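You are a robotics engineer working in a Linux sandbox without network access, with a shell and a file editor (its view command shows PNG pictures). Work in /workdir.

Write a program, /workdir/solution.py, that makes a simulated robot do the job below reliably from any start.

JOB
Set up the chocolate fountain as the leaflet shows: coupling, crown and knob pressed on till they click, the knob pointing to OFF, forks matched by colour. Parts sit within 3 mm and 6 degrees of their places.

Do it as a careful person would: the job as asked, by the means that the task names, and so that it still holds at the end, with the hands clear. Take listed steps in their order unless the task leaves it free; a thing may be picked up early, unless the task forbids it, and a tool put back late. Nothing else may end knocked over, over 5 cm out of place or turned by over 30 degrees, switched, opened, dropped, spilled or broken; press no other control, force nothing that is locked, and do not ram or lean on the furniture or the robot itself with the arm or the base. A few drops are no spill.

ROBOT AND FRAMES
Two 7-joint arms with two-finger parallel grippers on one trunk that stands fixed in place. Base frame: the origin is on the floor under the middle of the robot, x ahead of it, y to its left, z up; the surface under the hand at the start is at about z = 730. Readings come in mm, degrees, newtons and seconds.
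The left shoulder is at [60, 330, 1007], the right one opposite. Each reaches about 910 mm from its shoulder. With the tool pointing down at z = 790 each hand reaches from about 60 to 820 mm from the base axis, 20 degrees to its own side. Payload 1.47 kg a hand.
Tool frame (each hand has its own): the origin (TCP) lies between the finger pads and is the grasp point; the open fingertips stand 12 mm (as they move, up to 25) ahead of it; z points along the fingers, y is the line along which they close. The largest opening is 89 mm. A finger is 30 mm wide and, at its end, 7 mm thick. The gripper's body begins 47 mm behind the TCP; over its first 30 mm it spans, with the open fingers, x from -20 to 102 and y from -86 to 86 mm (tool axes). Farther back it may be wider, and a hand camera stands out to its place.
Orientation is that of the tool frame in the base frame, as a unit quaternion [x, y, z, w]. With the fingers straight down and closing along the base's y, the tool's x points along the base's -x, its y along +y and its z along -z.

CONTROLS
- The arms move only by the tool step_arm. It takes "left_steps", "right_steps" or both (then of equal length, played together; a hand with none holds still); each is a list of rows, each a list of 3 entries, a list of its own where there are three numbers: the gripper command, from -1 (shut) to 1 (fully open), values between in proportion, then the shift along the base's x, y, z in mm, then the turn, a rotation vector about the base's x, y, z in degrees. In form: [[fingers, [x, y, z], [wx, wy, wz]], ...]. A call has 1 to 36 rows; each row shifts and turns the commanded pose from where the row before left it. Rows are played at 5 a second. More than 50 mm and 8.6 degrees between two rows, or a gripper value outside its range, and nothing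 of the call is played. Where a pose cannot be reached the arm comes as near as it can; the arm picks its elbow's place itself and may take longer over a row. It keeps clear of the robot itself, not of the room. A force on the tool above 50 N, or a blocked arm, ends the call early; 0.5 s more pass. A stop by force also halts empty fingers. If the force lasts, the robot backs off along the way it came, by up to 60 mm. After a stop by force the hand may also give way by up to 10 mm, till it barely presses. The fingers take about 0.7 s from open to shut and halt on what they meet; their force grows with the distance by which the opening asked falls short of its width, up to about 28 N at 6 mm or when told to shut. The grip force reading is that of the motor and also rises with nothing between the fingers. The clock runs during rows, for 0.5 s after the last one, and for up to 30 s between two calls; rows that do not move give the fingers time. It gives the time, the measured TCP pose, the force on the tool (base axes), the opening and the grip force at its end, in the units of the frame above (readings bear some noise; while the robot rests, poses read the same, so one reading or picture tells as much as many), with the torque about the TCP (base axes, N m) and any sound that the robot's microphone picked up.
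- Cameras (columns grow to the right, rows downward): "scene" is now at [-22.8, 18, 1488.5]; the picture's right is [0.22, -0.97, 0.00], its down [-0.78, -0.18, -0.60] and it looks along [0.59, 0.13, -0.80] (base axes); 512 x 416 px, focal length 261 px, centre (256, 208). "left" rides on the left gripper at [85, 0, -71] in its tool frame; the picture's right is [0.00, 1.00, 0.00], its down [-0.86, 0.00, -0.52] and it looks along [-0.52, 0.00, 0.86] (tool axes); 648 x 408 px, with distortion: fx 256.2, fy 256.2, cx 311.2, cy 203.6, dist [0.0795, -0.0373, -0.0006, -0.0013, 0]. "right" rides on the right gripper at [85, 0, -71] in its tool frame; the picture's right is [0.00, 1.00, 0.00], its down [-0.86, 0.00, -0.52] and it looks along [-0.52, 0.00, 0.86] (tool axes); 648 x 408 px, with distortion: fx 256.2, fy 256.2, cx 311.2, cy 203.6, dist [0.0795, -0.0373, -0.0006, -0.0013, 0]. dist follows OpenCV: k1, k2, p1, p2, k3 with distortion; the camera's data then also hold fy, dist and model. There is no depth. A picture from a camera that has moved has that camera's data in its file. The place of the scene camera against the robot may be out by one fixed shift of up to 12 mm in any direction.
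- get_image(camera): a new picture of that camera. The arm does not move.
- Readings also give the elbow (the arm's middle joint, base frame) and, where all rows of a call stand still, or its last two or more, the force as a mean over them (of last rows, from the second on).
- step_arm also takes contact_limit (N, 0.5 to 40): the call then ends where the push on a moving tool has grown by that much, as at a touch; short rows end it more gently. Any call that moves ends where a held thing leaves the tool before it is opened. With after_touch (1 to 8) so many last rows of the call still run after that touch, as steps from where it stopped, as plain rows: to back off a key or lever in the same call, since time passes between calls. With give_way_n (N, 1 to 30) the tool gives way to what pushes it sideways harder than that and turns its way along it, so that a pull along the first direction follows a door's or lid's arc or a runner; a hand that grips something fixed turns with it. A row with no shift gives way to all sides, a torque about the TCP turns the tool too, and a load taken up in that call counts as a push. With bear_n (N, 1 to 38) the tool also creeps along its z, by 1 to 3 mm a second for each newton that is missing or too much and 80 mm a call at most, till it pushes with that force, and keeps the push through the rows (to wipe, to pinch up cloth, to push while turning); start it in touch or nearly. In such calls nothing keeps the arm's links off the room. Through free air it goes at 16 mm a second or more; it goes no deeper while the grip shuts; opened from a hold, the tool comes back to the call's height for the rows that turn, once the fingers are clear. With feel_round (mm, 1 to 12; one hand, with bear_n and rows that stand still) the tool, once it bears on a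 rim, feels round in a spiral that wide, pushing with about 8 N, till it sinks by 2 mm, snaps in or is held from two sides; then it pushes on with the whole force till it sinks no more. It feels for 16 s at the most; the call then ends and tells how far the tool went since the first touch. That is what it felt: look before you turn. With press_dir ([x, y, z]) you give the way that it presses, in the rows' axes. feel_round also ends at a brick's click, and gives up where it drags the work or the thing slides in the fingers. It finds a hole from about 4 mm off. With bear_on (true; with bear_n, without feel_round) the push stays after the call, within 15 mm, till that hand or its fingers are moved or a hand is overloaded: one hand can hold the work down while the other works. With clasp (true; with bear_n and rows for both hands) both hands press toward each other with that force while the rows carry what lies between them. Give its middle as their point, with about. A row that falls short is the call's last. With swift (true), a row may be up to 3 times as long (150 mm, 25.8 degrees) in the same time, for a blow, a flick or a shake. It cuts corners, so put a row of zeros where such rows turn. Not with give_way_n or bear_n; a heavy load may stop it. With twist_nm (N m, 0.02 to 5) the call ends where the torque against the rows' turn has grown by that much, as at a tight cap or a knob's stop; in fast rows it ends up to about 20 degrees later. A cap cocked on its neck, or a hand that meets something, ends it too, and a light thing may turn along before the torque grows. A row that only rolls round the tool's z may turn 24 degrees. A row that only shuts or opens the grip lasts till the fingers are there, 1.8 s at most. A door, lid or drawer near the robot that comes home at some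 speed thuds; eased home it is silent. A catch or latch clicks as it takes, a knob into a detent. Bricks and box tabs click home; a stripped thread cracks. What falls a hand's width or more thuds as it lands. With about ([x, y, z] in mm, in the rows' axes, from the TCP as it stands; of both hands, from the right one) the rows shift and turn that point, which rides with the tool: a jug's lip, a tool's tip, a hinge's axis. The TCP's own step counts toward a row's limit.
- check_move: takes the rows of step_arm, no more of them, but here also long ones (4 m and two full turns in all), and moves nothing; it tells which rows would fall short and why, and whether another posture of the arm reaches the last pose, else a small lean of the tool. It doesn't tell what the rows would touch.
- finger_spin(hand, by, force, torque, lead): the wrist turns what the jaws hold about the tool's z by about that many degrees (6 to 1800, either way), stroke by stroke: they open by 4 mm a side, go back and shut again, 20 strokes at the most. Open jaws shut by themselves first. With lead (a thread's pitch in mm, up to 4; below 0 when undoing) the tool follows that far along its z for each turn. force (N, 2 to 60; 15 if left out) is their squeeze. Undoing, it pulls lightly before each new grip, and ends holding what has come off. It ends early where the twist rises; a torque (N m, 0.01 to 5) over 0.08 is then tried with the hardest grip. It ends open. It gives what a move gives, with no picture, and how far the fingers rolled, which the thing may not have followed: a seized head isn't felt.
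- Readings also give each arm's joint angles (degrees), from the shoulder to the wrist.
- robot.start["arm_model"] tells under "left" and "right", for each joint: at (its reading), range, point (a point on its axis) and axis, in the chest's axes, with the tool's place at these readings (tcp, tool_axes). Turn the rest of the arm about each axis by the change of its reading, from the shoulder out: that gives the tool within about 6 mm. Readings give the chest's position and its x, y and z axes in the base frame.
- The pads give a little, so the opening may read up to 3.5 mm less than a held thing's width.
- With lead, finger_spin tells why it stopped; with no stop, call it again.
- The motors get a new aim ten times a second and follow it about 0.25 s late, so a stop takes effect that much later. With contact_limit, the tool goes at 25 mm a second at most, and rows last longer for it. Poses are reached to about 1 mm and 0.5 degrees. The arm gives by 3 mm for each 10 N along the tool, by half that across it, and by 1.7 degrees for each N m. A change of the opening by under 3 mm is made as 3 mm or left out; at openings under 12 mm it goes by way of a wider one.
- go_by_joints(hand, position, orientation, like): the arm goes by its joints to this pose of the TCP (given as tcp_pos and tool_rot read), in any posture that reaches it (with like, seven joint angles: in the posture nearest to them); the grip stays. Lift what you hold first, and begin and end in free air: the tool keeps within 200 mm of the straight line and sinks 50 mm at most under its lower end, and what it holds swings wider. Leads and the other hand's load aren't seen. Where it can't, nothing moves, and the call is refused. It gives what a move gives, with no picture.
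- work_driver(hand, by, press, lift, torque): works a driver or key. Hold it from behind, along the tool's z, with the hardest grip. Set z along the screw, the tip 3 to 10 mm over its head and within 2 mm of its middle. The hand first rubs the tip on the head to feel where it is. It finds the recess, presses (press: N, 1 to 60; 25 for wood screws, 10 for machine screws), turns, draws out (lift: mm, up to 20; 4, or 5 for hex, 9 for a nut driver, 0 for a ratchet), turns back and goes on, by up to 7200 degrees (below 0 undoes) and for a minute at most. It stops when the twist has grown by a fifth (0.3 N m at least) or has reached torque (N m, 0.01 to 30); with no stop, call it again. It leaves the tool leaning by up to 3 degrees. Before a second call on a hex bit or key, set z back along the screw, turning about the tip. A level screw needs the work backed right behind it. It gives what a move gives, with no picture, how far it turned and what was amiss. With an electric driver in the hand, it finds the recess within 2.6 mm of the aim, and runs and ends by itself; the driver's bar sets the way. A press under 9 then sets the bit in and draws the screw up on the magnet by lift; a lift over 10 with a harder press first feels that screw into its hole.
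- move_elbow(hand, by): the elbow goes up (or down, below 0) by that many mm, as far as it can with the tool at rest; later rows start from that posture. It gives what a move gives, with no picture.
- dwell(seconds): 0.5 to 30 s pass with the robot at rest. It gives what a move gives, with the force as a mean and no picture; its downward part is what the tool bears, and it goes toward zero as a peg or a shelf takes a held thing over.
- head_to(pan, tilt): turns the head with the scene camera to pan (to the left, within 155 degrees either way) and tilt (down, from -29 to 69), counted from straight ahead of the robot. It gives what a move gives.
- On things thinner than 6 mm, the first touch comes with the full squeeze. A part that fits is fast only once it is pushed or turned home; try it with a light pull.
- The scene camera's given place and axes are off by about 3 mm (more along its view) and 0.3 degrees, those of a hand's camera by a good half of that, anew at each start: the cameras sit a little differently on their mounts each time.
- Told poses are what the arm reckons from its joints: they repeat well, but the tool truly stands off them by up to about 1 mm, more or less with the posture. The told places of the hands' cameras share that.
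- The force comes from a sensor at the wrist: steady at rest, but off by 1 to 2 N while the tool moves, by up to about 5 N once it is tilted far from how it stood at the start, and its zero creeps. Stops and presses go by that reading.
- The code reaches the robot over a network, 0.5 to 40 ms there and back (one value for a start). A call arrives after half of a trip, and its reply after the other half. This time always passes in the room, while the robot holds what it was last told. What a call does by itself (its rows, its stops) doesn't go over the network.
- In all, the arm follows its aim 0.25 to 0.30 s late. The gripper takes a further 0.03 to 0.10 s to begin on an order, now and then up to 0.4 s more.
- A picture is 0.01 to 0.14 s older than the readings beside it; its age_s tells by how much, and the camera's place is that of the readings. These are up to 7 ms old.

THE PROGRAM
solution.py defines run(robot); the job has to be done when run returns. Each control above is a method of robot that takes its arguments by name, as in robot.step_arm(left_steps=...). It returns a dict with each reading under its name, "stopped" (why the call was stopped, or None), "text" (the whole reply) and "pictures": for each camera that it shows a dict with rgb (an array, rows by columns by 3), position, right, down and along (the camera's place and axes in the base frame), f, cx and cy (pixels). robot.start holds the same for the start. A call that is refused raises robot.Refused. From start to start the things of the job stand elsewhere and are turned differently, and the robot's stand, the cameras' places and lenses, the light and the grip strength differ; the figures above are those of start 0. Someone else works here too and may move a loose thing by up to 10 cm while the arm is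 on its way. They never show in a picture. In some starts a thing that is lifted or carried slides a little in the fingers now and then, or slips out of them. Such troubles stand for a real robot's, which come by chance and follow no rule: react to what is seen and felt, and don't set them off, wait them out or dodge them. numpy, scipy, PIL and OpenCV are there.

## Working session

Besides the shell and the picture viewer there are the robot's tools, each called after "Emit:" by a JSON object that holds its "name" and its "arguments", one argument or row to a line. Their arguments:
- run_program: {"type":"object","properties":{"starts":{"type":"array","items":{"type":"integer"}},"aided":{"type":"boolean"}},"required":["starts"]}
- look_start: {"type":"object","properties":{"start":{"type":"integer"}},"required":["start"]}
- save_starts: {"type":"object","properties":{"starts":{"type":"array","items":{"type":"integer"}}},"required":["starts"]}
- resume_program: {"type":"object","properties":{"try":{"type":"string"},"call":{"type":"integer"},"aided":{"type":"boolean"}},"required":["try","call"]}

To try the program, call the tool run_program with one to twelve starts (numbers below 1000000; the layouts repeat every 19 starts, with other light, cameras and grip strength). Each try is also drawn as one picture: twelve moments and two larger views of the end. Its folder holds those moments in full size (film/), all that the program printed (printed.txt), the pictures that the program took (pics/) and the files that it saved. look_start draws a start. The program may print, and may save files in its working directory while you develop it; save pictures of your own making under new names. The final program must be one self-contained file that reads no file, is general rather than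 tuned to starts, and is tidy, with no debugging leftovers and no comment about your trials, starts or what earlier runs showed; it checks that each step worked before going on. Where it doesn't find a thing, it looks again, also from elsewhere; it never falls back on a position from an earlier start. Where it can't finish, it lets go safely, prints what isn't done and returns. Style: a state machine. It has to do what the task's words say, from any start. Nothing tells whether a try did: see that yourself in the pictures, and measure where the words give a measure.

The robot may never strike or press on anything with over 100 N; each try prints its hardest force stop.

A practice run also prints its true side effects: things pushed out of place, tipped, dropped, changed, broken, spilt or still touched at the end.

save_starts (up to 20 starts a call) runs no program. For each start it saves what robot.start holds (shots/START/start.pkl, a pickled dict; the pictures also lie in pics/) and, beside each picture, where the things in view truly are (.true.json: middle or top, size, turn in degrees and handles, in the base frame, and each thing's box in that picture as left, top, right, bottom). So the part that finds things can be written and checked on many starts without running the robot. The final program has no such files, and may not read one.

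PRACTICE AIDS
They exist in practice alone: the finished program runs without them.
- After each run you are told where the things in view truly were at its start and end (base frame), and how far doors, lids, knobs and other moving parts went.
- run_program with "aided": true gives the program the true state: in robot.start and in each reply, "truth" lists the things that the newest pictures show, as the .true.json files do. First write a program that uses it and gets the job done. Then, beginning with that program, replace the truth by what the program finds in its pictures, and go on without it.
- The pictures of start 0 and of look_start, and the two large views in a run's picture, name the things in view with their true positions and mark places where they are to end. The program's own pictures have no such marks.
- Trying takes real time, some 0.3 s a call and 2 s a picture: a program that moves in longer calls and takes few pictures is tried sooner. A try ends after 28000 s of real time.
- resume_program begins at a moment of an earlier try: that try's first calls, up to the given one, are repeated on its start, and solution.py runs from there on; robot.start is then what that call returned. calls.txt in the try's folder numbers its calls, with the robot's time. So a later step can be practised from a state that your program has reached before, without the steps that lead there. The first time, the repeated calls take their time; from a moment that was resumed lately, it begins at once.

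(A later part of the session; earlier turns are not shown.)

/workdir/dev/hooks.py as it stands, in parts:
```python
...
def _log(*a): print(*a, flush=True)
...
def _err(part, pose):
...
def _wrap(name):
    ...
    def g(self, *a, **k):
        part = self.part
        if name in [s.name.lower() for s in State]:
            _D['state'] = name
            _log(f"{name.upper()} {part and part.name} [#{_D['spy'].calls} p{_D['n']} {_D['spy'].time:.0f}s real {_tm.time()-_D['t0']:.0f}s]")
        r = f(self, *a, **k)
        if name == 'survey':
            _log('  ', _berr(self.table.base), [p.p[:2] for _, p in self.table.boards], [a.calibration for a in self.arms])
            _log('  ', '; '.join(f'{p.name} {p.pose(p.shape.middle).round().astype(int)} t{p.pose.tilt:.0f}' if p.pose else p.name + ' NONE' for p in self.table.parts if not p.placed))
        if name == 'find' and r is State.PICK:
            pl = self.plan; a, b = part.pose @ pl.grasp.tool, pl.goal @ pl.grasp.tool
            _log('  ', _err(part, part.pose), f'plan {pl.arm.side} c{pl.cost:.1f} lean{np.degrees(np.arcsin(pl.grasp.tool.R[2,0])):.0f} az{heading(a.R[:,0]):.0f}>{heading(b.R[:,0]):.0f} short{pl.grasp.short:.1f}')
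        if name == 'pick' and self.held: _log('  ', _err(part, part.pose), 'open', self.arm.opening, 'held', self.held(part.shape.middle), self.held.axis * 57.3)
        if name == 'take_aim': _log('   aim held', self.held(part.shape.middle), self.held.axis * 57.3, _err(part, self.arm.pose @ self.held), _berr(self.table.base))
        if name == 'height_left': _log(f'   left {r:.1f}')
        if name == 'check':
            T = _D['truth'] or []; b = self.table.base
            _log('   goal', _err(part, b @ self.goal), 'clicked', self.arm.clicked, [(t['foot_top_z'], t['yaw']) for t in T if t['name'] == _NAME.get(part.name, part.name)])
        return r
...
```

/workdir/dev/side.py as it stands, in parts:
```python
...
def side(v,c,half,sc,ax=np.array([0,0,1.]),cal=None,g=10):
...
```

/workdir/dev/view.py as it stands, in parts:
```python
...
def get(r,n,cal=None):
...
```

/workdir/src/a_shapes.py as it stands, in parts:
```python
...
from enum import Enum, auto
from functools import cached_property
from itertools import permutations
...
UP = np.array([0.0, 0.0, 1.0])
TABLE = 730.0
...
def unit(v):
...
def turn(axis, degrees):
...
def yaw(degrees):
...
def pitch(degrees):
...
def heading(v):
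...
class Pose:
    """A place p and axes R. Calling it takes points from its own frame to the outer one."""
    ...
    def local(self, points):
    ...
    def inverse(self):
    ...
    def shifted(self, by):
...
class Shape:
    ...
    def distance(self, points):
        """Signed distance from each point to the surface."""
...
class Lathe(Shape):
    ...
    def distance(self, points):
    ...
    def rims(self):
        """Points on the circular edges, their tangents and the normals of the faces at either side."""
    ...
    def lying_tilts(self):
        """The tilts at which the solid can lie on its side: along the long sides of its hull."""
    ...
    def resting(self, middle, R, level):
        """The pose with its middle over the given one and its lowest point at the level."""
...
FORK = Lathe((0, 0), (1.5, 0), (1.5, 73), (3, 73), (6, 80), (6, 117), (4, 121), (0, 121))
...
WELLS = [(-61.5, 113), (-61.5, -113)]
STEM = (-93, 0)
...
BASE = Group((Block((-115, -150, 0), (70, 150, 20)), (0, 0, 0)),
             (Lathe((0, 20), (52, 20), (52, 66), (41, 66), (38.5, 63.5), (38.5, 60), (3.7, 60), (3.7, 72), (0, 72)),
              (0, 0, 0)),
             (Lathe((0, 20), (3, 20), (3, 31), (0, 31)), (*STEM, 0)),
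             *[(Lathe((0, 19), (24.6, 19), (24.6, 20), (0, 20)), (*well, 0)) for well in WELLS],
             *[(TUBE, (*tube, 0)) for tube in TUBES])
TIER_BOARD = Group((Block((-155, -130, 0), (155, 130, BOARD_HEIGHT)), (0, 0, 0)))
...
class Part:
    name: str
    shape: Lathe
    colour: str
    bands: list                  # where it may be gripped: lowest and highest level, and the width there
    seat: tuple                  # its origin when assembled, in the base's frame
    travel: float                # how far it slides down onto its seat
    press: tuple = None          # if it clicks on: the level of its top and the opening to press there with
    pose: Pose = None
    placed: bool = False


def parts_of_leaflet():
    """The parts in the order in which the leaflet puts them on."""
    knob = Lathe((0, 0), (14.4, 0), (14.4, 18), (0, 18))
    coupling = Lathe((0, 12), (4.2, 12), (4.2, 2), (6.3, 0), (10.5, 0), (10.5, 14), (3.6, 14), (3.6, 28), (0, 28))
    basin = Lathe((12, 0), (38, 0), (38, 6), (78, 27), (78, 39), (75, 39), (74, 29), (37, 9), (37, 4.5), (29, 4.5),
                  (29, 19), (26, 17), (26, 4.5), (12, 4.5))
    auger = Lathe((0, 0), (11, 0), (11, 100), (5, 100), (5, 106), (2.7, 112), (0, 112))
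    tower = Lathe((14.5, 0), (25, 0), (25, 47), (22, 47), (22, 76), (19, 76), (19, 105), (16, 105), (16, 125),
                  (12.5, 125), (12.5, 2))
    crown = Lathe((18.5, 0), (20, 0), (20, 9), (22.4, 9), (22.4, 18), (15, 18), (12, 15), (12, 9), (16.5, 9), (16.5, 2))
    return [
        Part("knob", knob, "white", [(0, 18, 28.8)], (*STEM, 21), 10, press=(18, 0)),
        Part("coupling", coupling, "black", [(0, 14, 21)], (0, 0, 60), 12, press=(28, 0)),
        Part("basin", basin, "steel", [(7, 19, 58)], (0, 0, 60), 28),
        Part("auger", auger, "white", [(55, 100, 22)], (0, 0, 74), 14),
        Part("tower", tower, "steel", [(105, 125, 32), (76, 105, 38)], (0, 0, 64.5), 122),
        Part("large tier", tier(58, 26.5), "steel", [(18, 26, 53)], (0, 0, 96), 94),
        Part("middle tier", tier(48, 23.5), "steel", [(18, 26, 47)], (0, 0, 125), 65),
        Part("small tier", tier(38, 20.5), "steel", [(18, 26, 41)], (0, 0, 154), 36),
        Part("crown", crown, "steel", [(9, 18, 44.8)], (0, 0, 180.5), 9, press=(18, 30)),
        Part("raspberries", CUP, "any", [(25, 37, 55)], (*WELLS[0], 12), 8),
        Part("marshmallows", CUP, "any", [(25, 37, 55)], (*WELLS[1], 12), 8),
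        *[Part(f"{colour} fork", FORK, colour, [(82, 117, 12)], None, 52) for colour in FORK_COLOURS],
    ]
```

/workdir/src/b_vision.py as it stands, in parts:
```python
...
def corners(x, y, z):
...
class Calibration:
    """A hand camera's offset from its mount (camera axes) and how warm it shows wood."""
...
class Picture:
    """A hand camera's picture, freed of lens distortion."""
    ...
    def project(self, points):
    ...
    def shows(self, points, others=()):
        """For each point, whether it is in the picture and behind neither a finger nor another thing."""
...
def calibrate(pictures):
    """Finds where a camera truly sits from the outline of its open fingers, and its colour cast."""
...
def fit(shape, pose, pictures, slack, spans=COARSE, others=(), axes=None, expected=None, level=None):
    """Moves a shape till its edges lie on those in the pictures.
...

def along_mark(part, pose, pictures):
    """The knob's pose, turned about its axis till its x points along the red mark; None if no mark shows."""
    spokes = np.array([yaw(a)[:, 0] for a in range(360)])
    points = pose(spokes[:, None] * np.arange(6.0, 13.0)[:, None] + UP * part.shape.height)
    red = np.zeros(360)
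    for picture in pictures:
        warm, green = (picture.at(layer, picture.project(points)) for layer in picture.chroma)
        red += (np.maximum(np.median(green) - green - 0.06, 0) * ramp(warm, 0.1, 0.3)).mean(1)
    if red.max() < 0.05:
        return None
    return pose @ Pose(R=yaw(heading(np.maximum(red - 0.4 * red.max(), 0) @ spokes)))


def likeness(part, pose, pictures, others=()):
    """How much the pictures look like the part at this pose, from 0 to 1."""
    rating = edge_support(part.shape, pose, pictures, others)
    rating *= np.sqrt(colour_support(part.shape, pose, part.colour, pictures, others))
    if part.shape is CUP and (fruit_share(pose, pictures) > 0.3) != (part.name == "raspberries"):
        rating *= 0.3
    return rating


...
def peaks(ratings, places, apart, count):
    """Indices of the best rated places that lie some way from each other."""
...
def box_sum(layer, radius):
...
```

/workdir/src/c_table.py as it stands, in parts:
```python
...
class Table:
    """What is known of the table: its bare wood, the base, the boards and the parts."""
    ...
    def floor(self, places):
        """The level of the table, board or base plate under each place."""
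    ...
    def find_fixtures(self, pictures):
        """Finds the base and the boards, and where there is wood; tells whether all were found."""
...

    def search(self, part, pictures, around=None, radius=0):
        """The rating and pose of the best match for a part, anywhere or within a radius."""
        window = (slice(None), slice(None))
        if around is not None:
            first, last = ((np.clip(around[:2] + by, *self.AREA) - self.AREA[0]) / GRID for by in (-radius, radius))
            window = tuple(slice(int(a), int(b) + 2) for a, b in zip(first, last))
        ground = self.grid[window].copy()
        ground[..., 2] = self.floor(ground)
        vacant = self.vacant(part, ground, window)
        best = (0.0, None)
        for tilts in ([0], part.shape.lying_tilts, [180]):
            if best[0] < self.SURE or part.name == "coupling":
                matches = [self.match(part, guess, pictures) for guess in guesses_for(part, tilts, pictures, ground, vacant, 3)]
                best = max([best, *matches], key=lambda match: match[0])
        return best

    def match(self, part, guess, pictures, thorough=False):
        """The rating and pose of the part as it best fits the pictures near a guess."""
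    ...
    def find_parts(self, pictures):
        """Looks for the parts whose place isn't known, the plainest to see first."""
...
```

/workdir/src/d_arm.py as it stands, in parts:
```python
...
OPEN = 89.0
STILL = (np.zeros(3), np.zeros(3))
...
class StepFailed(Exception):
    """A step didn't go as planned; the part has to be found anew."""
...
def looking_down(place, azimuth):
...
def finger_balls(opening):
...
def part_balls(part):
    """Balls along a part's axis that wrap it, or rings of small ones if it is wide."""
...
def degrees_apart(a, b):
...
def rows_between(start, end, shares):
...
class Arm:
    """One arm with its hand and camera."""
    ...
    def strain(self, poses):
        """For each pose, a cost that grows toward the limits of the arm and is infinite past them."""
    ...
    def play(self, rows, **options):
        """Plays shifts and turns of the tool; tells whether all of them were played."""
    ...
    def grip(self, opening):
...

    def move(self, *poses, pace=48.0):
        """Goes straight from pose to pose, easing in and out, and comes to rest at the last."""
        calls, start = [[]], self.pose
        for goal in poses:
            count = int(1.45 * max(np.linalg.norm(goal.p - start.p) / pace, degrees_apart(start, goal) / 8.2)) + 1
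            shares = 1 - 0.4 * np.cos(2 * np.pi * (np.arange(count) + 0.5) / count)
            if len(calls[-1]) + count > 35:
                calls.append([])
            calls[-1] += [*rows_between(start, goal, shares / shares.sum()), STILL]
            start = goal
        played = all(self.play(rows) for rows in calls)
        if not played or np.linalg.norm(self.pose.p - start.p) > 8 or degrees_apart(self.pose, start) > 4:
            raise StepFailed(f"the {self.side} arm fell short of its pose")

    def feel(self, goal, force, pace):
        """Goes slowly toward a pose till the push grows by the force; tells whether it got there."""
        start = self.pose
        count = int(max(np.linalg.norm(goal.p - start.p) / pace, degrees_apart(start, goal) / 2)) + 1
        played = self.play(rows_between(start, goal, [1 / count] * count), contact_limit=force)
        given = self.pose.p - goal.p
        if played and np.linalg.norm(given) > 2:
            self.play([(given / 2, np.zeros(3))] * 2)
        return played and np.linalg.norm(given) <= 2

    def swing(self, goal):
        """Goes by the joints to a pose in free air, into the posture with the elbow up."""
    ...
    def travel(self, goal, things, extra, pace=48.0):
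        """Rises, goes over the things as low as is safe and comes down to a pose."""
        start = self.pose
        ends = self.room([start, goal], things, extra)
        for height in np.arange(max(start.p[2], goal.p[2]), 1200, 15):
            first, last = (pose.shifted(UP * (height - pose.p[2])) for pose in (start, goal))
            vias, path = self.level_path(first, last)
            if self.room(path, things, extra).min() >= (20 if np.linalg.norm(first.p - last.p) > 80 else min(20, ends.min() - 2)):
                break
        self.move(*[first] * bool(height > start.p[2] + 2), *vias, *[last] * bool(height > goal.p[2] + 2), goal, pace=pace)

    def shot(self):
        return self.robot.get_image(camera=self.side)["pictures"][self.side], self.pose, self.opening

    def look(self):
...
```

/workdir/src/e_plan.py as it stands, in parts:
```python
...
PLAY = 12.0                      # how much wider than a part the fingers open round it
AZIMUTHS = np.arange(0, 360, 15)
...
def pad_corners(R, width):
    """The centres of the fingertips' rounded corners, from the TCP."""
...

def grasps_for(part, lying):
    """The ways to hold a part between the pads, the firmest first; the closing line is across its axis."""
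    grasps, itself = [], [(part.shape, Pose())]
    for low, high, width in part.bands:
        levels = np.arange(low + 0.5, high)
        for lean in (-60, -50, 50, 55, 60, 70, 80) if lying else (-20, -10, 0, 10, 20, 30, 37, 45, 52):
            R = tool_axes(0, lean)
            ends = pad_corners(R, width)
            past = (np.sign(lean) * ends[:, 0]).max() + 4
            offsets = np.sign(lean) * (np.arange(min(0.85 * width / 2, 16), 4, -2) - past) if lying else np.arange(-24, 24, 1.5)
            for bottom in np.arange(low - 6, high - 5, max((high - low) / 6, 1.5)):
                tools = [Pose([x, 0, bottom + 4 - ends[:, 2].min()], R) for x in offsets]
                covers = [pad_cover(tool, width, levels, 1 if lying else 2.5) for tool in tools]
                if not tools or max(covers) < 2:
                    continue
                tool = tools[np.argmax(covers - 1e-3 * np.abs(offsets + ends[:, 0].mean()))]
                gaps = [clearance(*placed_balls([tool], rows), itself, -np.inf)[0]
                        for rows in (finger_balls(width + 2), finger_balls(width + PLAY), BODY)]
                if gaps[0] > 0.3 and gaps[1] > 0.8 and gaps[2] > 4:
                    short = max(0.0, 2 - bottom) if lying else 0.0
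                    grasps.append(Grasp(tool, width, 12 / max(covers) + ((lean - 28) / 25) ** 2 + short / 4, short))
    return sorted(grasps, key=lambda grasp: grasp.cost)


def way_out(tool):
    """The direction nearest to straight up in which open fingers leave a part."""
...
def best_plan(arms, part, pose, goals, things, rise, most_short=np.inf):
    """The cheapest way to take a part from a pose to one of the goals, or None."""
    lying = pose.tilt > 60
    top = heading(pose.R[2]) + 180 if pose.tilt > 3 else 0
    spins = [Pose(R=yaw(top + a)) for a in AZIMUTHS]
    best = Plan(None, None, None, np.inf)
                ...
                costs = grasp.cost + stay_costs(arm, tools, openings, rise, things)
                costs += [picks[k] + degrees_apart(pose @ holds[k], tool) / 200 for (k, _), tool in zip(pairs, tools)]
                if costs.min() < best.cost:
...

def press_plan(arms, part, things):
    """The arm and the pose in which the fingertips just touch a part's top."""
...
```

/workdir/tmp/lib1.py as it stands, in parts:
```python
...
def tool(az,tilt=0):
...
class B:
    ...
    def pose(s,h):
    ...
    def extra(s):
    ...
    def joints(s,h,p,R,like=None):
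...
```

View /workdir/tmp/a.png

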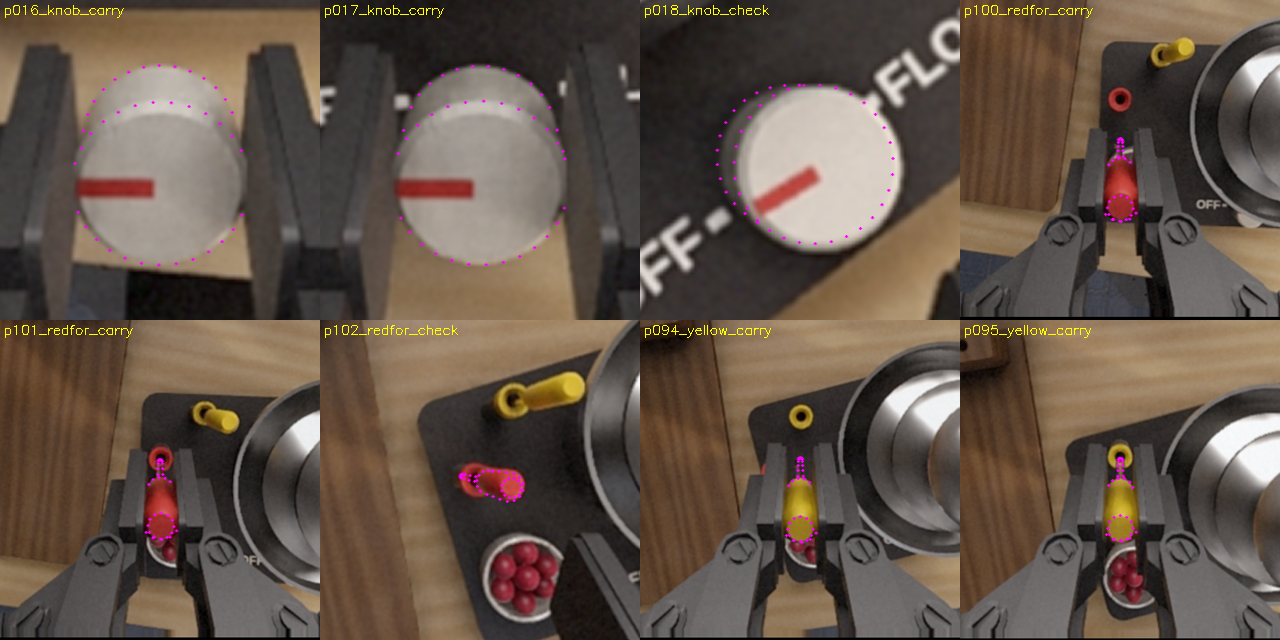

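```bash
cd /workdir; cat tmp/lib1.py > solution.py; cat >> solution.py <<'E'

def run(robot):
    b=B(robot); h='left'
    b.joints(h,[450,330,1100],tool(0,20),like=[0,0,0,110,0,70,0])
    for rows in ([[1,[100,0,0],[0,0,0]],[1,[0,50,0],[0,0,90]]],[[1,[500,0,0],[0,0,0]],[1,[-500,0,0],[0,0,0]]],[[1,[0,0,0],[0,0,120]],[1,[0,0,0],[0,0,120]]]):
        t=time.time(); r=robot.check_move(left_steps=rows); print({k:v for k,v in r.items() if k in('text','stopped')},list(r.keys()),time.time()-t)
    b.last=robot.step_arm(left_steps=[[1,[45,0,0],[0,0,0]]]*9); print(b.pose(h)[0],b.last['stopped'],b.extra())
    b.last=robot.step_arm(left_steps=[[1,[-45,0,0],[0,0,0]]]*6); print(b.pose(h)[0],b.last['stopped'],b.extra())
    b.joints(h,[450,330,1100],tool(0,20),like=[0,0,0,110,0,70,0])
    b.last=robot.step_arm(left_steps=[[1,[0,0,0],[0,0,8]]]*30); print(b.pose(h)[0],np.degrees(np.arctan2(*b.pose(h)[1][1::-1,0])),b.last['left_joint angles'],b.last['stopped'],b.extra())
    b.last=robot.step_arm(left_steps=[[1,[0,0,0],[0,0,-8]]]*10); print(b.pose(h)[0],np.degrees(np.arctan2(*b.pose(h)[1][1::-1,0])),b.last['left_joint angles'],b.last['stopped'],b.extra())
E
```

```text
(no output)
```

Emit:
{"name": "run_program", "arguments": {
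  "starts": [0],
  "aided": true
}}

```text
start 0: the program ran to its end; ended at 19 s after 9 calls; force stops 0; side effects: none; picture: runs/011_start0/film.png
truly, at the start (base frame, mm): fountain base middle [556.0, 160.0, 766.0], turned -95.0 degrees; fountain basin middle [562.0, 440.0, 759.0], turned -90.0 degrees; fountain auger middle [550.0, -240.0, 796.0], turned -90.0 degrees; fountain tower middle [671.0, -303.0, 793.0], turned -28.0 degrees; large tier middle [635.0, -90.0, 753.0], turned -90.0 degrees; middle tier middle [502.0, -80.0, 753.0], turned -90.0 degrees; small tier middle [399.0, -293.0, 749.0], turned -69.0 degrees; cup of raspberries middle [425.0, 610.0, 758.0], turned -101.0 degrees; cup of marshmallows middle [373.0, 352.0, 756.0], turned -120.0 degrees; fondue fork middle [679.0, 442.0, 801.0], turned -90.0 degrees; fondue fork middle [679.0, 554.0, 801.0], turned -90.0 degrees; fondue fork middle [679.0, 386.0, 801.0], turned -90.0 degrees; fondue fork middle [679.0, 498.0, 801.0], turned -90.0 degrees; drive coupling middle [357.0, -70.0, 740.0], turned 91.0 degrees; fountain crown middle [518.0, -183.0, 749.0], turned -161.0 degrees; control knob middle [439.0, -167.0, 749.0], turned 81.0 degrees
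truly, at the end (base frame, mm): fountain base middle [556.0, 160.0, 766.0], turned -95.0 degrees; fountain basin middle [562.0, 440.0, 759.0], turned -90.0 degrees; fountain auger middle [550.0, -240.0, 796.0], turned -90.0 degrees; fountain tower middle [671.0, -303.0, 793.0], turned -28.0 degrees; large tier middle [635.0, -90.0, 753.0], turned -90.0 degrees; middle tier middle [502.0, -80.0, 753.0], turned -90.0 degrees; small tier middle [399.0, -293.0, 749.0], turned -69.0 degrees; cup of raspberries middle [425.0, 610.0, 758.0], turned -101.0 degrees; cup of marshmallows middle [373.0, 352.0, 756.0], turned -120.0 degrees; fondue fork middle [679.0, 442.0, 801.0], turned -90.0 degrees; fondue fork middle [679.0, 554.0, 801.0], turned -90.0 degrees; fondue fork middle [679.0, 386.0, 801.0], turned -90.0 degrees; fondue fork middle [679.0, 498.0, 801.0], turned -90.0 degrees; drive coupling middle [357.0, -70.0, 740.0], turned 91.0 degrees; fountain crown middle [518.0, -183.0, 749.0], turned -161.0 degrees; control knob middle [439.0, -167.0, 749.0], turned 81.0 degrees
3.6 J left [ 450.  330. 1100.] err [0.1 0.1 0.2] [-0.1 -0.  -0. ] None [0, -33, 0, 132, 0, 61, 0] F [0.2, -0.2, 0.5] op 88.9 0.0 []
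{'stopped': None, 'text': 'every row is in reach'} ['stopped', 'text', 'every row is in reach', 'truth', 'pictures'] 0.20348525047302246
{'stopped': None, 'text': 'left hand would fall short: row 1, 2 (row 1: the arm is stretched; short by 158.0 mm and 0.0 degrees; another posture of the arm reaches the last pose)'} ['stopped', 'text', 'left hand would fall short', 'truth', 'pictures'] 1.1616222858428955
{'stopped': None, 'text': 'every row is in reach'} ['stopped', 'text', 'every row is in reach', 'truth', 'pictures'] 2.2378733158111572
[ 791.6  329.7 1099.8] None ['left hand out of reach, approached as far as the arm can: row 8 (row 8: the arm is stretched; short by 18.0 mm and 0.0 degrees)']
[ 521.9  330.  1099.8] None []
9.4 J left [ 450.  330. 1100.] err [-0.8  0.2  0. ] [ 0.  -0.  -0.1] None [1, -33, -1, 132, 0, 61, 0] F [0.0, 0.0, 0.4] op 88.9 0.0 []
[ 449.9  329.6 1100. ] -120.10933148018287 [-137.9, -79.0, 43.6, 92.6, 69.5, 154.3, 175.3] None []
[ 449.6  330.  1099.7] 160.00122913045558 [-122.8, -75.0, 52.4, 87.5, 48.5, 134.2, 102.8] None []
```

```bash
cd /workdir; python3 - <<'E'
s=open('src/a_shapes.py').read()
for a,b in [('(*STEM, 21), 10','(*STEM, 20), 11'),('(0, 0, 96), 94','(0, 0, 96.5), 93'),('(0, 0, 125), 65','(0, 0, 125), 65'),('(0, 0, 154), 36','(0, 0, 153.5), 36'),('(0, 0, 180.5), 9','(0, 0, 181.5), 8'),
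            ('(*WELLS[0], 12), 8','(*WELLS[0], 9), 11'),('(*WELLS[1], 12), 8','(*WELLS[1], 9), 11'),('(14.4, 0), (14.4, 18), (0, 18))','(14.4, 0), (14.4, 17), (13.6, 18), (0, 18))')]:
    assert a in s,a; s=s.replace(a,b)
s=s.replace('''    pose: Pose = None
    placed''','''    drag: float = 0.0            # the friction that it meets on the way down
    pose: Pose = None
    placed''').replace("press=(28, 0))","press=(28, 0), drag=8)")
open('src/a_shapes.py','w').write(s)

s=open('src/b_vision.py').read()
a=s.index('def along_mark'); b=s.index('def likeness')
s=s[:a]+'''def along_mark(shape, pose, pictures):
    """The knob's pose, turned about its axis till its x runs along the red mark; None if no mark shows."""
    top = corners(*[np.arange(-13, 13.1, 0.5)] * 2, [shape.height])
    top = top[np.hypot(top[:, 0], top[:, 1]) < 12.5]
    red = np.zeros(len(top))
    for picture in pictures:
        pixels = picture.project(pose(top)).astype(np.float32)[None]
        r, g, _ = cv2.remap(picture.rgb, pixels[..., 0], pixels[..., 1], cv2.INTER_LINEAR)[0].T
        share = (r - g) / (r + 10)
        red += (share - np.median(share)) / len(pictures)
    if red.max() < 0.2:
        return None
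    weights = np.maximum(red - 0.4 * red.max(), 0)
    middle = weights @ top[:, :2] / weights.sum()
    spread = top[:, :2] - middle
    along = np.linalg.eigh(spread.T * weights @ spread)[1][:, 1]
    return pose @ Pose(R=yaw(heading(along * np.sign(along @ middle))))


'''+s[b:]
open('src/b_vision.py','w').write(s)

s=open('src/c_table.py').read()
s=s.replace('''    def search(self''','''    def free_spots(self, part):
        """Level places with room all round, those nearest to the middle of the robot's reach first."""
        ground = self.grid[::6, ::6][box_sum(~self.wood, 90)[::6, ::6] == 0]
        around = self.floor(ground[:, None] + corners(*[[-1, 0, 1]] * 2, [0]) * (part.shape.reach + 12))
        ground[:, 2] = around.max(1)
        ground = ground[np.ptp(around, axis=1) == 0]
        room = np.min([shape.distance(pose.local(ground + 25 * UP)) for shape, pose in self.obstacles(part)
                       if shape is not TIER_BOARD], axis=0)
        rating = np.minimum(room - part.shape.reach, 70) - np.linalg.norm(ground[:, :2] - (460, part.pose.p[1] / 2), axis=1) / 5
        return ground[peaks((rating + 1000) * (room > part.shape.reach + 15), ground, 90, 4)]

    def search(self''')
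open('src/c_table.py','w').write(s)

s=open('src/d_arm.py').read()
a=s.index('    def move(self'); b=s.index('    def feel(self')
s=s[:a]+'''    def try_move(self, goal, pace=48.0):
        """Goes straight to a pose, easing in and out; tells whether it came to rest there."""
        start = self.pose
        count = int(1.45 * max(np.linalg.norm(goal.p - start.p) / pace, degrees_apart(start, goal) / 8.2)) + 1
        shares = 1 - 0.4 * np.cos(2 * np.pi * (np.arange(count) + 0.5) / count)
        if not self.play([*rows_between(start, goal, shares / shares.sum()), STILL]):
            raise StepFailed(self.reply["stopped"])
        return np.linalg.norm(self.pose.p - goal.p) < 6 and degrees_apart(self.pose, goal) < 3

    def move(self, goal, pace=48.0):
        if not self.try_move(goal, pace):
            raise StepFailed(f"the {self.side} arm fell short of its pose")

    def rise(self, height, pace=48.0):
        if self.pose.p[2] < height - 2:
            self.try_move(self.pose.shifted(UP * (height - self.pose.p[2])), pace)

'''+s[b:]
a=s.index("        self.move(*[first]"); b=s.index('    def shot(')
s=s[:a]+'''        self.rise(height, pace)
        if not all(self.try_move(pose, pace) for pose in [*vias, last]):
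            self.rise(max(height + 60, 1060), pace)
            self.swing(last.shifted(UP * max(60, 1060 - height)))
        if np.linalg.norm(self.pose.p - goal.p) > 2:
            if np.linalg.norm((self.pose.p - goal.p)[:2]) > 6:
                raise StepFailed(f"the {self.side} arm fell short of its pose")
            self.move(goal, pace)

'''+s[b:]
open('src/d_arm.py','w').write(s)

s=open('src/e_plan.py').read()
s=s.replace("costs += [picks[k] + degrees_apart(pose @ holds[k], tool) / 200 for (k, _), tool in zip(pairs, tools)]",
"costs += [picks[k] + degrees_apart(pose @ holds[k], tool) / 200 + 12 * tool.R[2, 1] ** 2\n                          for (k, _), tool in zip(pairs, tools)]")
s=s.replace('''def press_plan''','''def relay_plan(arms, part, goals, table):
    """The cheapest way to put a part down so that it can then be taken to one of the goals, or None."""
    things, shape, plans = table.obstacles(part), part.shape, []
    stands = [[np.eye(3)]] * (shape.height < 6 * shape.radius)
    lies = [[yaw(a) @ pitch(shape.lying_tilts[0]) for a in range(0, 360, 45)]] * (part.pose.tilt > 60)
    for spot in table.free_spots(part):
        for turns in stands + lies:
            for rest in (shape.resting(spot, R, spot[2]) for R in turns):
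                first = best_plan(arms, part, part.pose, [rest @ Pose(R=yaw(a)) for a in AZIMUTHS], things, 60, 6)
                second = first and best_plan(arms, part, rest, goals, things, part.travel + 40, part.most_short)
                if second:
                    plans.append((first.cost + second.cost, first))
            if plans:
                return min(plans, key=lambda plan: plan[0])[1]
    return None


def press_plan''')
s=s.replace("def grasps_for(part, lying):","@cache\ndef grasps_for(part, lying):")
open('src/e_plan.py','w').write(s)
s=open('src/a_shapes.py').read()
s=s.replace("from functools import cached_property","from functools import cache, cached_property")
s=s.replace('''    placed: bool = False
''','''    placed: bool = False

    @property
    def most_short(self):
        """How far above its seat it may be let go."""
        return self.travel / 2 if self.press else 2.0
''')
open('src/a_shapes.py','w').write(s)
E
cat > src/f_job.py <<'E'
# ---------------------------------------------------------------- the job

class State(Enum):
    SURVEY = auto()
    SEARCH = auto()
    FIND = auto()
    PICK = auto()
    PUT_DOWN = auto()
    CARRY = auto()
    SEAT = auto()
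    PRESS = auto()
    CHECK = auto()
    DONE = auto()


class Job:
    """The state machine. Each state's method does one step, checks it and names the next state."""

    MOST_FAILURES = 4
    OFF = 90                     # where the knob's mark points, from the base's x
    IN_HAND = (3, 0.3, 0.4, 0.5, 1.5, 0.01)
    BASE_SLACK = (4, 4, 1.5, 0.1, 0.1, 2)

    def __init__(self, robot):
        self.arms = [Arm(robot, "left"), Arm(robot, "right")]
        self.table = Table()
        self.arm = self.plan = self.held = self.goal = self.last_seen = None
        self.calibrated, self.failures = False, 0

    @property
    def part(self):
        """The first part of the leaflet that isn't on yet."""
        return next((part for part in self.table.parts if not part.placed), None)

    def run(self):
        state = State.SURVEY
        while state is not State.DONE:
            try:
                state = getattr(self, state.name.lower())()
            except StepFailed as failure:
                print(f"{self.part.name}: {failure}")
                state = self.recover()
        self.finish()

    # ------------------------------------------------------------ moving about

    def load(self):
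        """The balls of the fingers and of what they hold, in the tool's frame."""
        rows = finger_balls(self.arm.opening if self.held else self.arm.asked)
        if self.held:
            carried = part_balls(self.part)
            rows = np.vstack([rows, np.c_[self.held(carried[:, :3]), carried[:, 3]]])
        return rows

    def obstacles(self):
        return self.table.obstacles(self.part if self.held else None)

    def travel(self, goal):
        self.arm.travel(goal, self.obstacles(), self.load(), 32 if self.held else 48)

    def in_the_clear(self, pose, gap):
        """The nearest pose above or short of the given one that is in reach and clear of all things."""
        back = unit((self.arm.shoulder - pose.p) * [1, 1, 0])
        steps = sorted(((up, by) for up in range(0, 200, 15) for by in range(0, 200, 25)), key=lambda s: s[0] + 2 * s[1])
        poses = [pose.shifted(UP * up + back * by) for up, by in steps]
        good = np.isfinite(self.arm.strain(poses)) & (self.arm.room(poses, self.obstacles(), self.load()) > gap)
        if not good.any():
            raise StepFailed("there is no room for the hand")
        return poses[good.argmax()]

    def use(self, arm):
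        """Sends the arm that has worked so far home if it is another one's turn."""
        if self.arm and self.arm is not arm:
            self.travel(self.arm.home)
            self.arm.swing(self.arm.home)
        self.arm = arm

    def nearest_arm(self, place):
        return min(self.arms, key=lambda arm: np.linalg.norm(arm.shoulder - place) - 60 * (arm is self.arm))

    def view(self, place, height, aside):
        """A picture from above a place, some way to its side."""
        azimuth = heading(place - self.arm.shoulder)
        self.arm.asked = OPEN
        self.travel(self.in_the_clear(looking_down(place + yaw(azimuth) @ [10, aside, height], azimuth), 20))
        return self.arm.look()

    def view_of(self, part, aside):
        return self.view(part.pose(part.shape.middle), part.shape.height / 2 + 165, aside)

    def goals(self):
        turns = [self.OFF] if self.part.name == "knob" else AZIMUTHS
        return [self.table.base @ Pose(self.part.seat, yaw(a)) for a in turns]

    def plan_with(self, arms):
        part = self.part
        return best_plan(arms, part, part.pose, self.goals(), self.table.obstacles(part), part.travel + 40, part.most_short)

    def holds(self):
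        return self.held and self.arm.opening > self.plan.grasp.width - 5

    def let_go(self):
        """Opens the fingers and draws them up till they are clear of the part."""
        arm = self.arm
        self.part.pose, self.held = arm.pose @ self.held, None
        arm.grip(self.plan.grasp.width + PLAY)
        top = max(pose(shape.rims[0])[:, 2].max() for shape, pose in self.table.things()
                  if isinstance(shape, Lathe) and np.linalg.norm((pose.p - self.part.pose.p)[:2]) < 30)
        arm.rise(top + 45)

    def over_goal(self, height):
        return (self.table.base @ self.goal).shifted(UP * height) @ self.held.inverse()

    def height_left(self):
        return (self.arm.pose @ self.held).p[2] - (self.table.base @ self.goal).p[2]

    def push(self, home):
        """Pushes harder and harder till the part clicks."""
        for force in (14, 22, 30, 38):
            if not self.arm.clicked:
                self.arm.feel(home.shifted(-UP * (force / 2 + 4)), force, 1.2)

    def take_aim(self):
        """Measures the part in the fingers and the base in one picture, so that the camera's errors cancel."""
        part, table, picture = self.part, self.table, self.arm.look()
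        tool = picture.tool
        pose = fit(part.shape, tool @ self.held, [picture], self.IN_HAND, axes=yaw(heading(tool.R[:, 1]) - 90))
        if part.name == "knob":
            pose = along_mark(part.shape, pose, [picture]) or pose
        self.held = tool.inverse() @ pose
        others = [(part.shape, pose)] + [(other.shape, other.pose) for other in table.parts if other.placed]
        table.base = fit(BASE, table.base, [picture], self.BASE_SLACK, others=others)

    # ------------------------------------------------------------ the states

    def survey(self):
        """Looks over the whole table and finds the base, the boards and the parts not yet known."""
        self.use(None)
        for arm in self.arms:
            arm.grip(OPEN)
            arm.rise(1070)
        for arm in self.arms:
            if not arm.swing(arm.home):
                arm.move(arm.home)
        pictures = []
        for arm, columns in zip(self.arms, ((520, 230), (-330, -60))):
            shots = []
            for y, rows in zip(columns, ((320, 490, 660), (660, 490, 320))):
                for x in rows:
                    arm.try_move(looking_down(np.array([x, y, 1120.0]), 0))
                    shots.append(arm.shot())
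            arm.move(arm.home)
            if not self.calibrated:
                arm.calibration = calibrate([Picture(*shot, Calibration()) for shot in shots])
            pictures += [Picture(*shot, arm.calibration) for shot in shots]
        self.calibrated = True
        if not self.table.find_fixtures(pictures):
            raise StepFailed("the base or a board isn't in sight")
        self.table.find_parts(pictures)
        if not self.part.pose:
            raise StepFailed("it isn't in sight")
        return State.FIND

    def search(self):
        """Looks for a lost part round the place where it was last seen."""
        place = self.last_seen * [1, 1, 0] + UP * TABLE
        self.use(self.nearest_arm(place))
        pictures = [self.view(place, 300, aside) for aside in (-70, 70)]
        rating, pose = self.table.search(self.part, pictures, place, 200)
        self.part.pose = pose if rating > self.table.LIKELY else None
        return State.FIND if self.part.pose else State.SURVEY

    def find(self):
        """Looks at the next part from close by and plans how to take it."""
        part, table = self.part, self.table
        if not part.pose:
            return State.SURVEY
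        self.last_seen = part.pose(part.shape.middle)
        plan = self.plan_with(self.arms)
        self.use(plan.arm if plan else self.nearest_arm(self.last_seen))
        pictures = [self.view_of(part, aside) for aside in (-45, 45)]
        rating, pose = table.match(part, part.pose, pictures, thorough=True)
        if rating < table.SURE:
            rating, pose = max((rating, pose), table.search(part, pictures, self.last_seen, 130), key=lambda match: match[0])
        if rating < table.LIKELY:
            part.pose = None
            raise StepFailed("it isn't where it was")
        part.pose = pose
        if np.linalg.norm(pose(part.shape.middle) - self.last_seen) > 30:
            return State.FIND
        if part.name == "knob":
            part.pose = along_mark(part.shape, pose, pictures) or pose
        self.plan = self.plan_with([self.arm]) or self.plan_with(self.arms)
        self.goal = self.plan and table.base.inverse() @ self.plan.goal
        self.plan = self.plan or relay_plan(self.arms, part, self.goals(), table)
        if not self.plan:
            raise StepFailed("no grasp leads to its place")
        self.use(self.plan.arm)
        return State.PICK

    def pick(self):
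        """Comes down over the part, looks once more, grips it and lifts it."""
        arm, part, grasp = self.arm, self.part, self.plan.grasp
        tool = part.pose @ grasp.tool
        top = part.pose(part.shape.rims[0])[:, 2].max()
        height = max(top + 16 - tool.p[2] - pad_corners(tool.R, grasp.width)[:, 2].min(), 25)
        self.travel(tool.shifted(way_out(tool) * height))
        picture, others = arm.look(), self.table.things(part)
        pose = fit(part.shape, part.pose, [picture], (3, 3, 1, 1, 1, 0.01), others=others, axes=np.eye(3))
        if np.linalg.norm(pose.p - part.pose.p) > 5 or likeness(part, pose, [picture], others) < self.table.LIKELY:
            raise StepFailed("it has moved")
        part.pose, tool, arm.asked = pose, pose @ grasp.tool, grasp.width + PLAY
        arm.move(tool.shifted(way_out(tool) * (height - 6)), pace=2)
        if not arm.feel(tool, 6, 4):
            raise StepFailed("the fingers met something")
        arm.grip(0)
        if abs(arm.opening + 1 - grasp.width) > 3.5:
            arm.grip(grasp.width + PLAY)
            raise StepFailed("the grip is not as wide as the part")
        self.held = arm.pose.inverse() @ pose
        self.held = self.held.shifted([0, -self.held(part.shape.middle)[1], 0])
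        arm.move(arm.pose.shifted(UP * (50 if part.shape is FORK else 28)), pace=12)
        return State.CARRY if self.goal else State.PUT_DOWN

    def put_down(self):
        """Sets the part on a free spot, from where another grasp leads to its place."""
        tool = self.plan.goal @ self.held.inverse()
        self.travel(tool.shifted(UP * 25))
        self.arm.feel(tool.shifted(UP * (self.plan.grasp.short - 3)), 4, 2)
        self.let_go()
        return State.FIND

    def carry(self):
        """Brings the part over its place."""
        part = self.part
        hover = self.over_goal(part.travel + 20)
        short = -unit(hover.R[:, 0] * [1, 1, 0]) * (part.shape.radius + 25)
        self.travel(self.in_the_clear(hover.shifted(short), 15))
        self.take_aim()
        self.travel(self.over_goal(part.travel + 12))
        self.take_aim()
        return State.SEAT

    def seat(self):
        """Lowers the part onto its seat, presses it home if it clicks, and lets go."""
        arm, part, short = self.arm, self.part, self.plan.grasp.short
        arm.move(self.over_goal(part.travel + 5))
        arm.heard.clear()
        arm.feel(self.over_goal(short - 4 - part.drag / 3), 5 + part.drag, 2)
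        if self.height_left() > (part.travel - 3 if part.press else 3.5):
            raise StepFailed("it caught on the way down")
        if part.press and not short:
            self.push(self.over_goal(0))
        self.let_go()
        return State.PRESS if part.press and not arm.clicked else State.CHECK

    def press(self):
        """Pushes the part home with the fingertips."""
        part = self.part
        part.pose = self.table.base @ self.goal
        arm, tool = press_plan([self.arm], part, self.table.obstacles(part))
        arm.grip(part.press[1])
        self.travel(tool.shifted(UP * (part.travel + 5)))
        self.push(tool)
        arm.rise(tool.p[2] + 30)
        return State.CHECK

    def check(self):
        """Looks whether the part sits at its place."""
        part, table = self.part, self.table
        picture = self.view_of(part, 45)
        others = table.things(part)
        table.base = fit(BASE, table.base, [picture], self.BASE_SLACK,
                         others=[(other.shape, other.pose) for other in table.parts if other.placed or other is part])
        goal = table.base @ self.goal
        pose = fit(part.shape, goal, [picture], (4, 4, 1.5, 3, 3, 0.01), others=others)
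        part.pose, part.placed, self.failures = goal, True, 0
        return State.FIND if self.part else State.DONE

    def recover(self):
        """Backs off after a failed step; gives up once one part has failed too often."""
        self.failures += 1
        if self.failures >= self.MOST_FAILURES:
            return State.DONE
        if self.holds():
            self.arm.rise(self.arm.pose.p[2] + self.part.travel + 10, pace=10)
            return State.CARRY if self.goal else State.PUT_DOWN
        if self.held:
            self.last_seen, self.held, self.part.pose = (self.arm.pose @ self.held).p, None, None
        if self.arm:
            self.arm.rise(self.arm.pose.p[2] + 40)
        return State.FIND if self.part.pose else State.SEARCH if self.last_seen is not None else State.SURVEY

    def finish(self):
        if self.held:
            self.let_go()
        self.use(None)
        left = [part.name for part in self.table.parts if not part.placed]
        print("Not done: " + ", ".join(left) if left else "The fountain is set up.")


def run(robot):
    Job(robot).run()
E
python3 - <<'E'
s=open('/workdir/dev/hooks.py').read()
s=s.replace("""short{pl.grasp.short:.1f}')""","""short{pl.grasp.short:.1f}' + ('' if self.goal else f' RELAY to {pl.goal.p} t{pl.goal.tilt:.0f}'))""")
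s=s.replace("""        if name == 'find' and""","""        if name == 'search': _log('  ', _err(part, part.pose))
        if name == 'find' and""")
open('/workdir/dev/hooks.py','w').write(s)
E
./build.sh dev; cd dev; cat > t1.py <<'E'
from view import *
class R0:
    def __init__(s,k): s.start=pickle.load(open(f'../shots/{k}/start.pkl','rb'))
pic=get('9_2',19); tb=pic.table; rb=R0(2); arms=[Arm(rb,'left'),Arm(rb,'right')]
tb.wood=(tb.grid[...,0]>380)&(tb.grid[...,1]>-500)&(tb.grid[...,1]<720)
for k,c,angs in ((4,[820,-330,0],(0,60,120,180,240,300)),(1,[420,-120,0],(0,150,180,210))):
  p=tb.parts[k]
  for a in angs:
    p.pose=p.shape.resting(np.array(c,float),yaw(a)@pitch(p.shape.lying_tilts[0]),730); goals=[tb.base@Pose(p.seat,yaw(x)) for x in AZIMUTHS]
    t=time.time(); pl=best_plan(arms,p,p.pose,goals,tb.obstacles(p),p.travel+40,p.most_short); t1=time.time(); d='direct'
    if not pl: pl=relay_plan(arms,p,goals,tb); d='relay'
    print(p.name,a,d,pl and (pl.arm.side,round(pl.cost,1),round(np.degrees(np.arcsin(pl.grasp.tool.R[2,0]))),pl.goal.p,round(pl.goal.tilt)),round(t1-t,1),round(time.time()-t1,1))
print([(p.name,np.round(p.shape.lying_tilts)) for p in tb.parts])
E
OMP_NUM_THREADS=1 timeout 550 python3 -u t1.py
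```

```text
1659 solution.pyTraceback (most recent call last):
  File "/workdir/dev/t1.py", line 11, in <module>
    if not pl: pl=relay_plan(arms,p,goals,tb); d='relay'
                  ~~~~~~~~~~^^^^^^^^^^^^^^^^^
  File "/workdir/dev/../src/e_plan.py", line 113, in relay_plan
    stands = [[np.eye(3)]] * (shape.height < 6 * shape.radius)
             ~~~~~~~~~~~~~~^~~~~~~~~~~~~~~~~~~~~~~~~~~~~~~~~~~
TypeError: can't multiply sequence by non-int of type 'numpy.bool'
```

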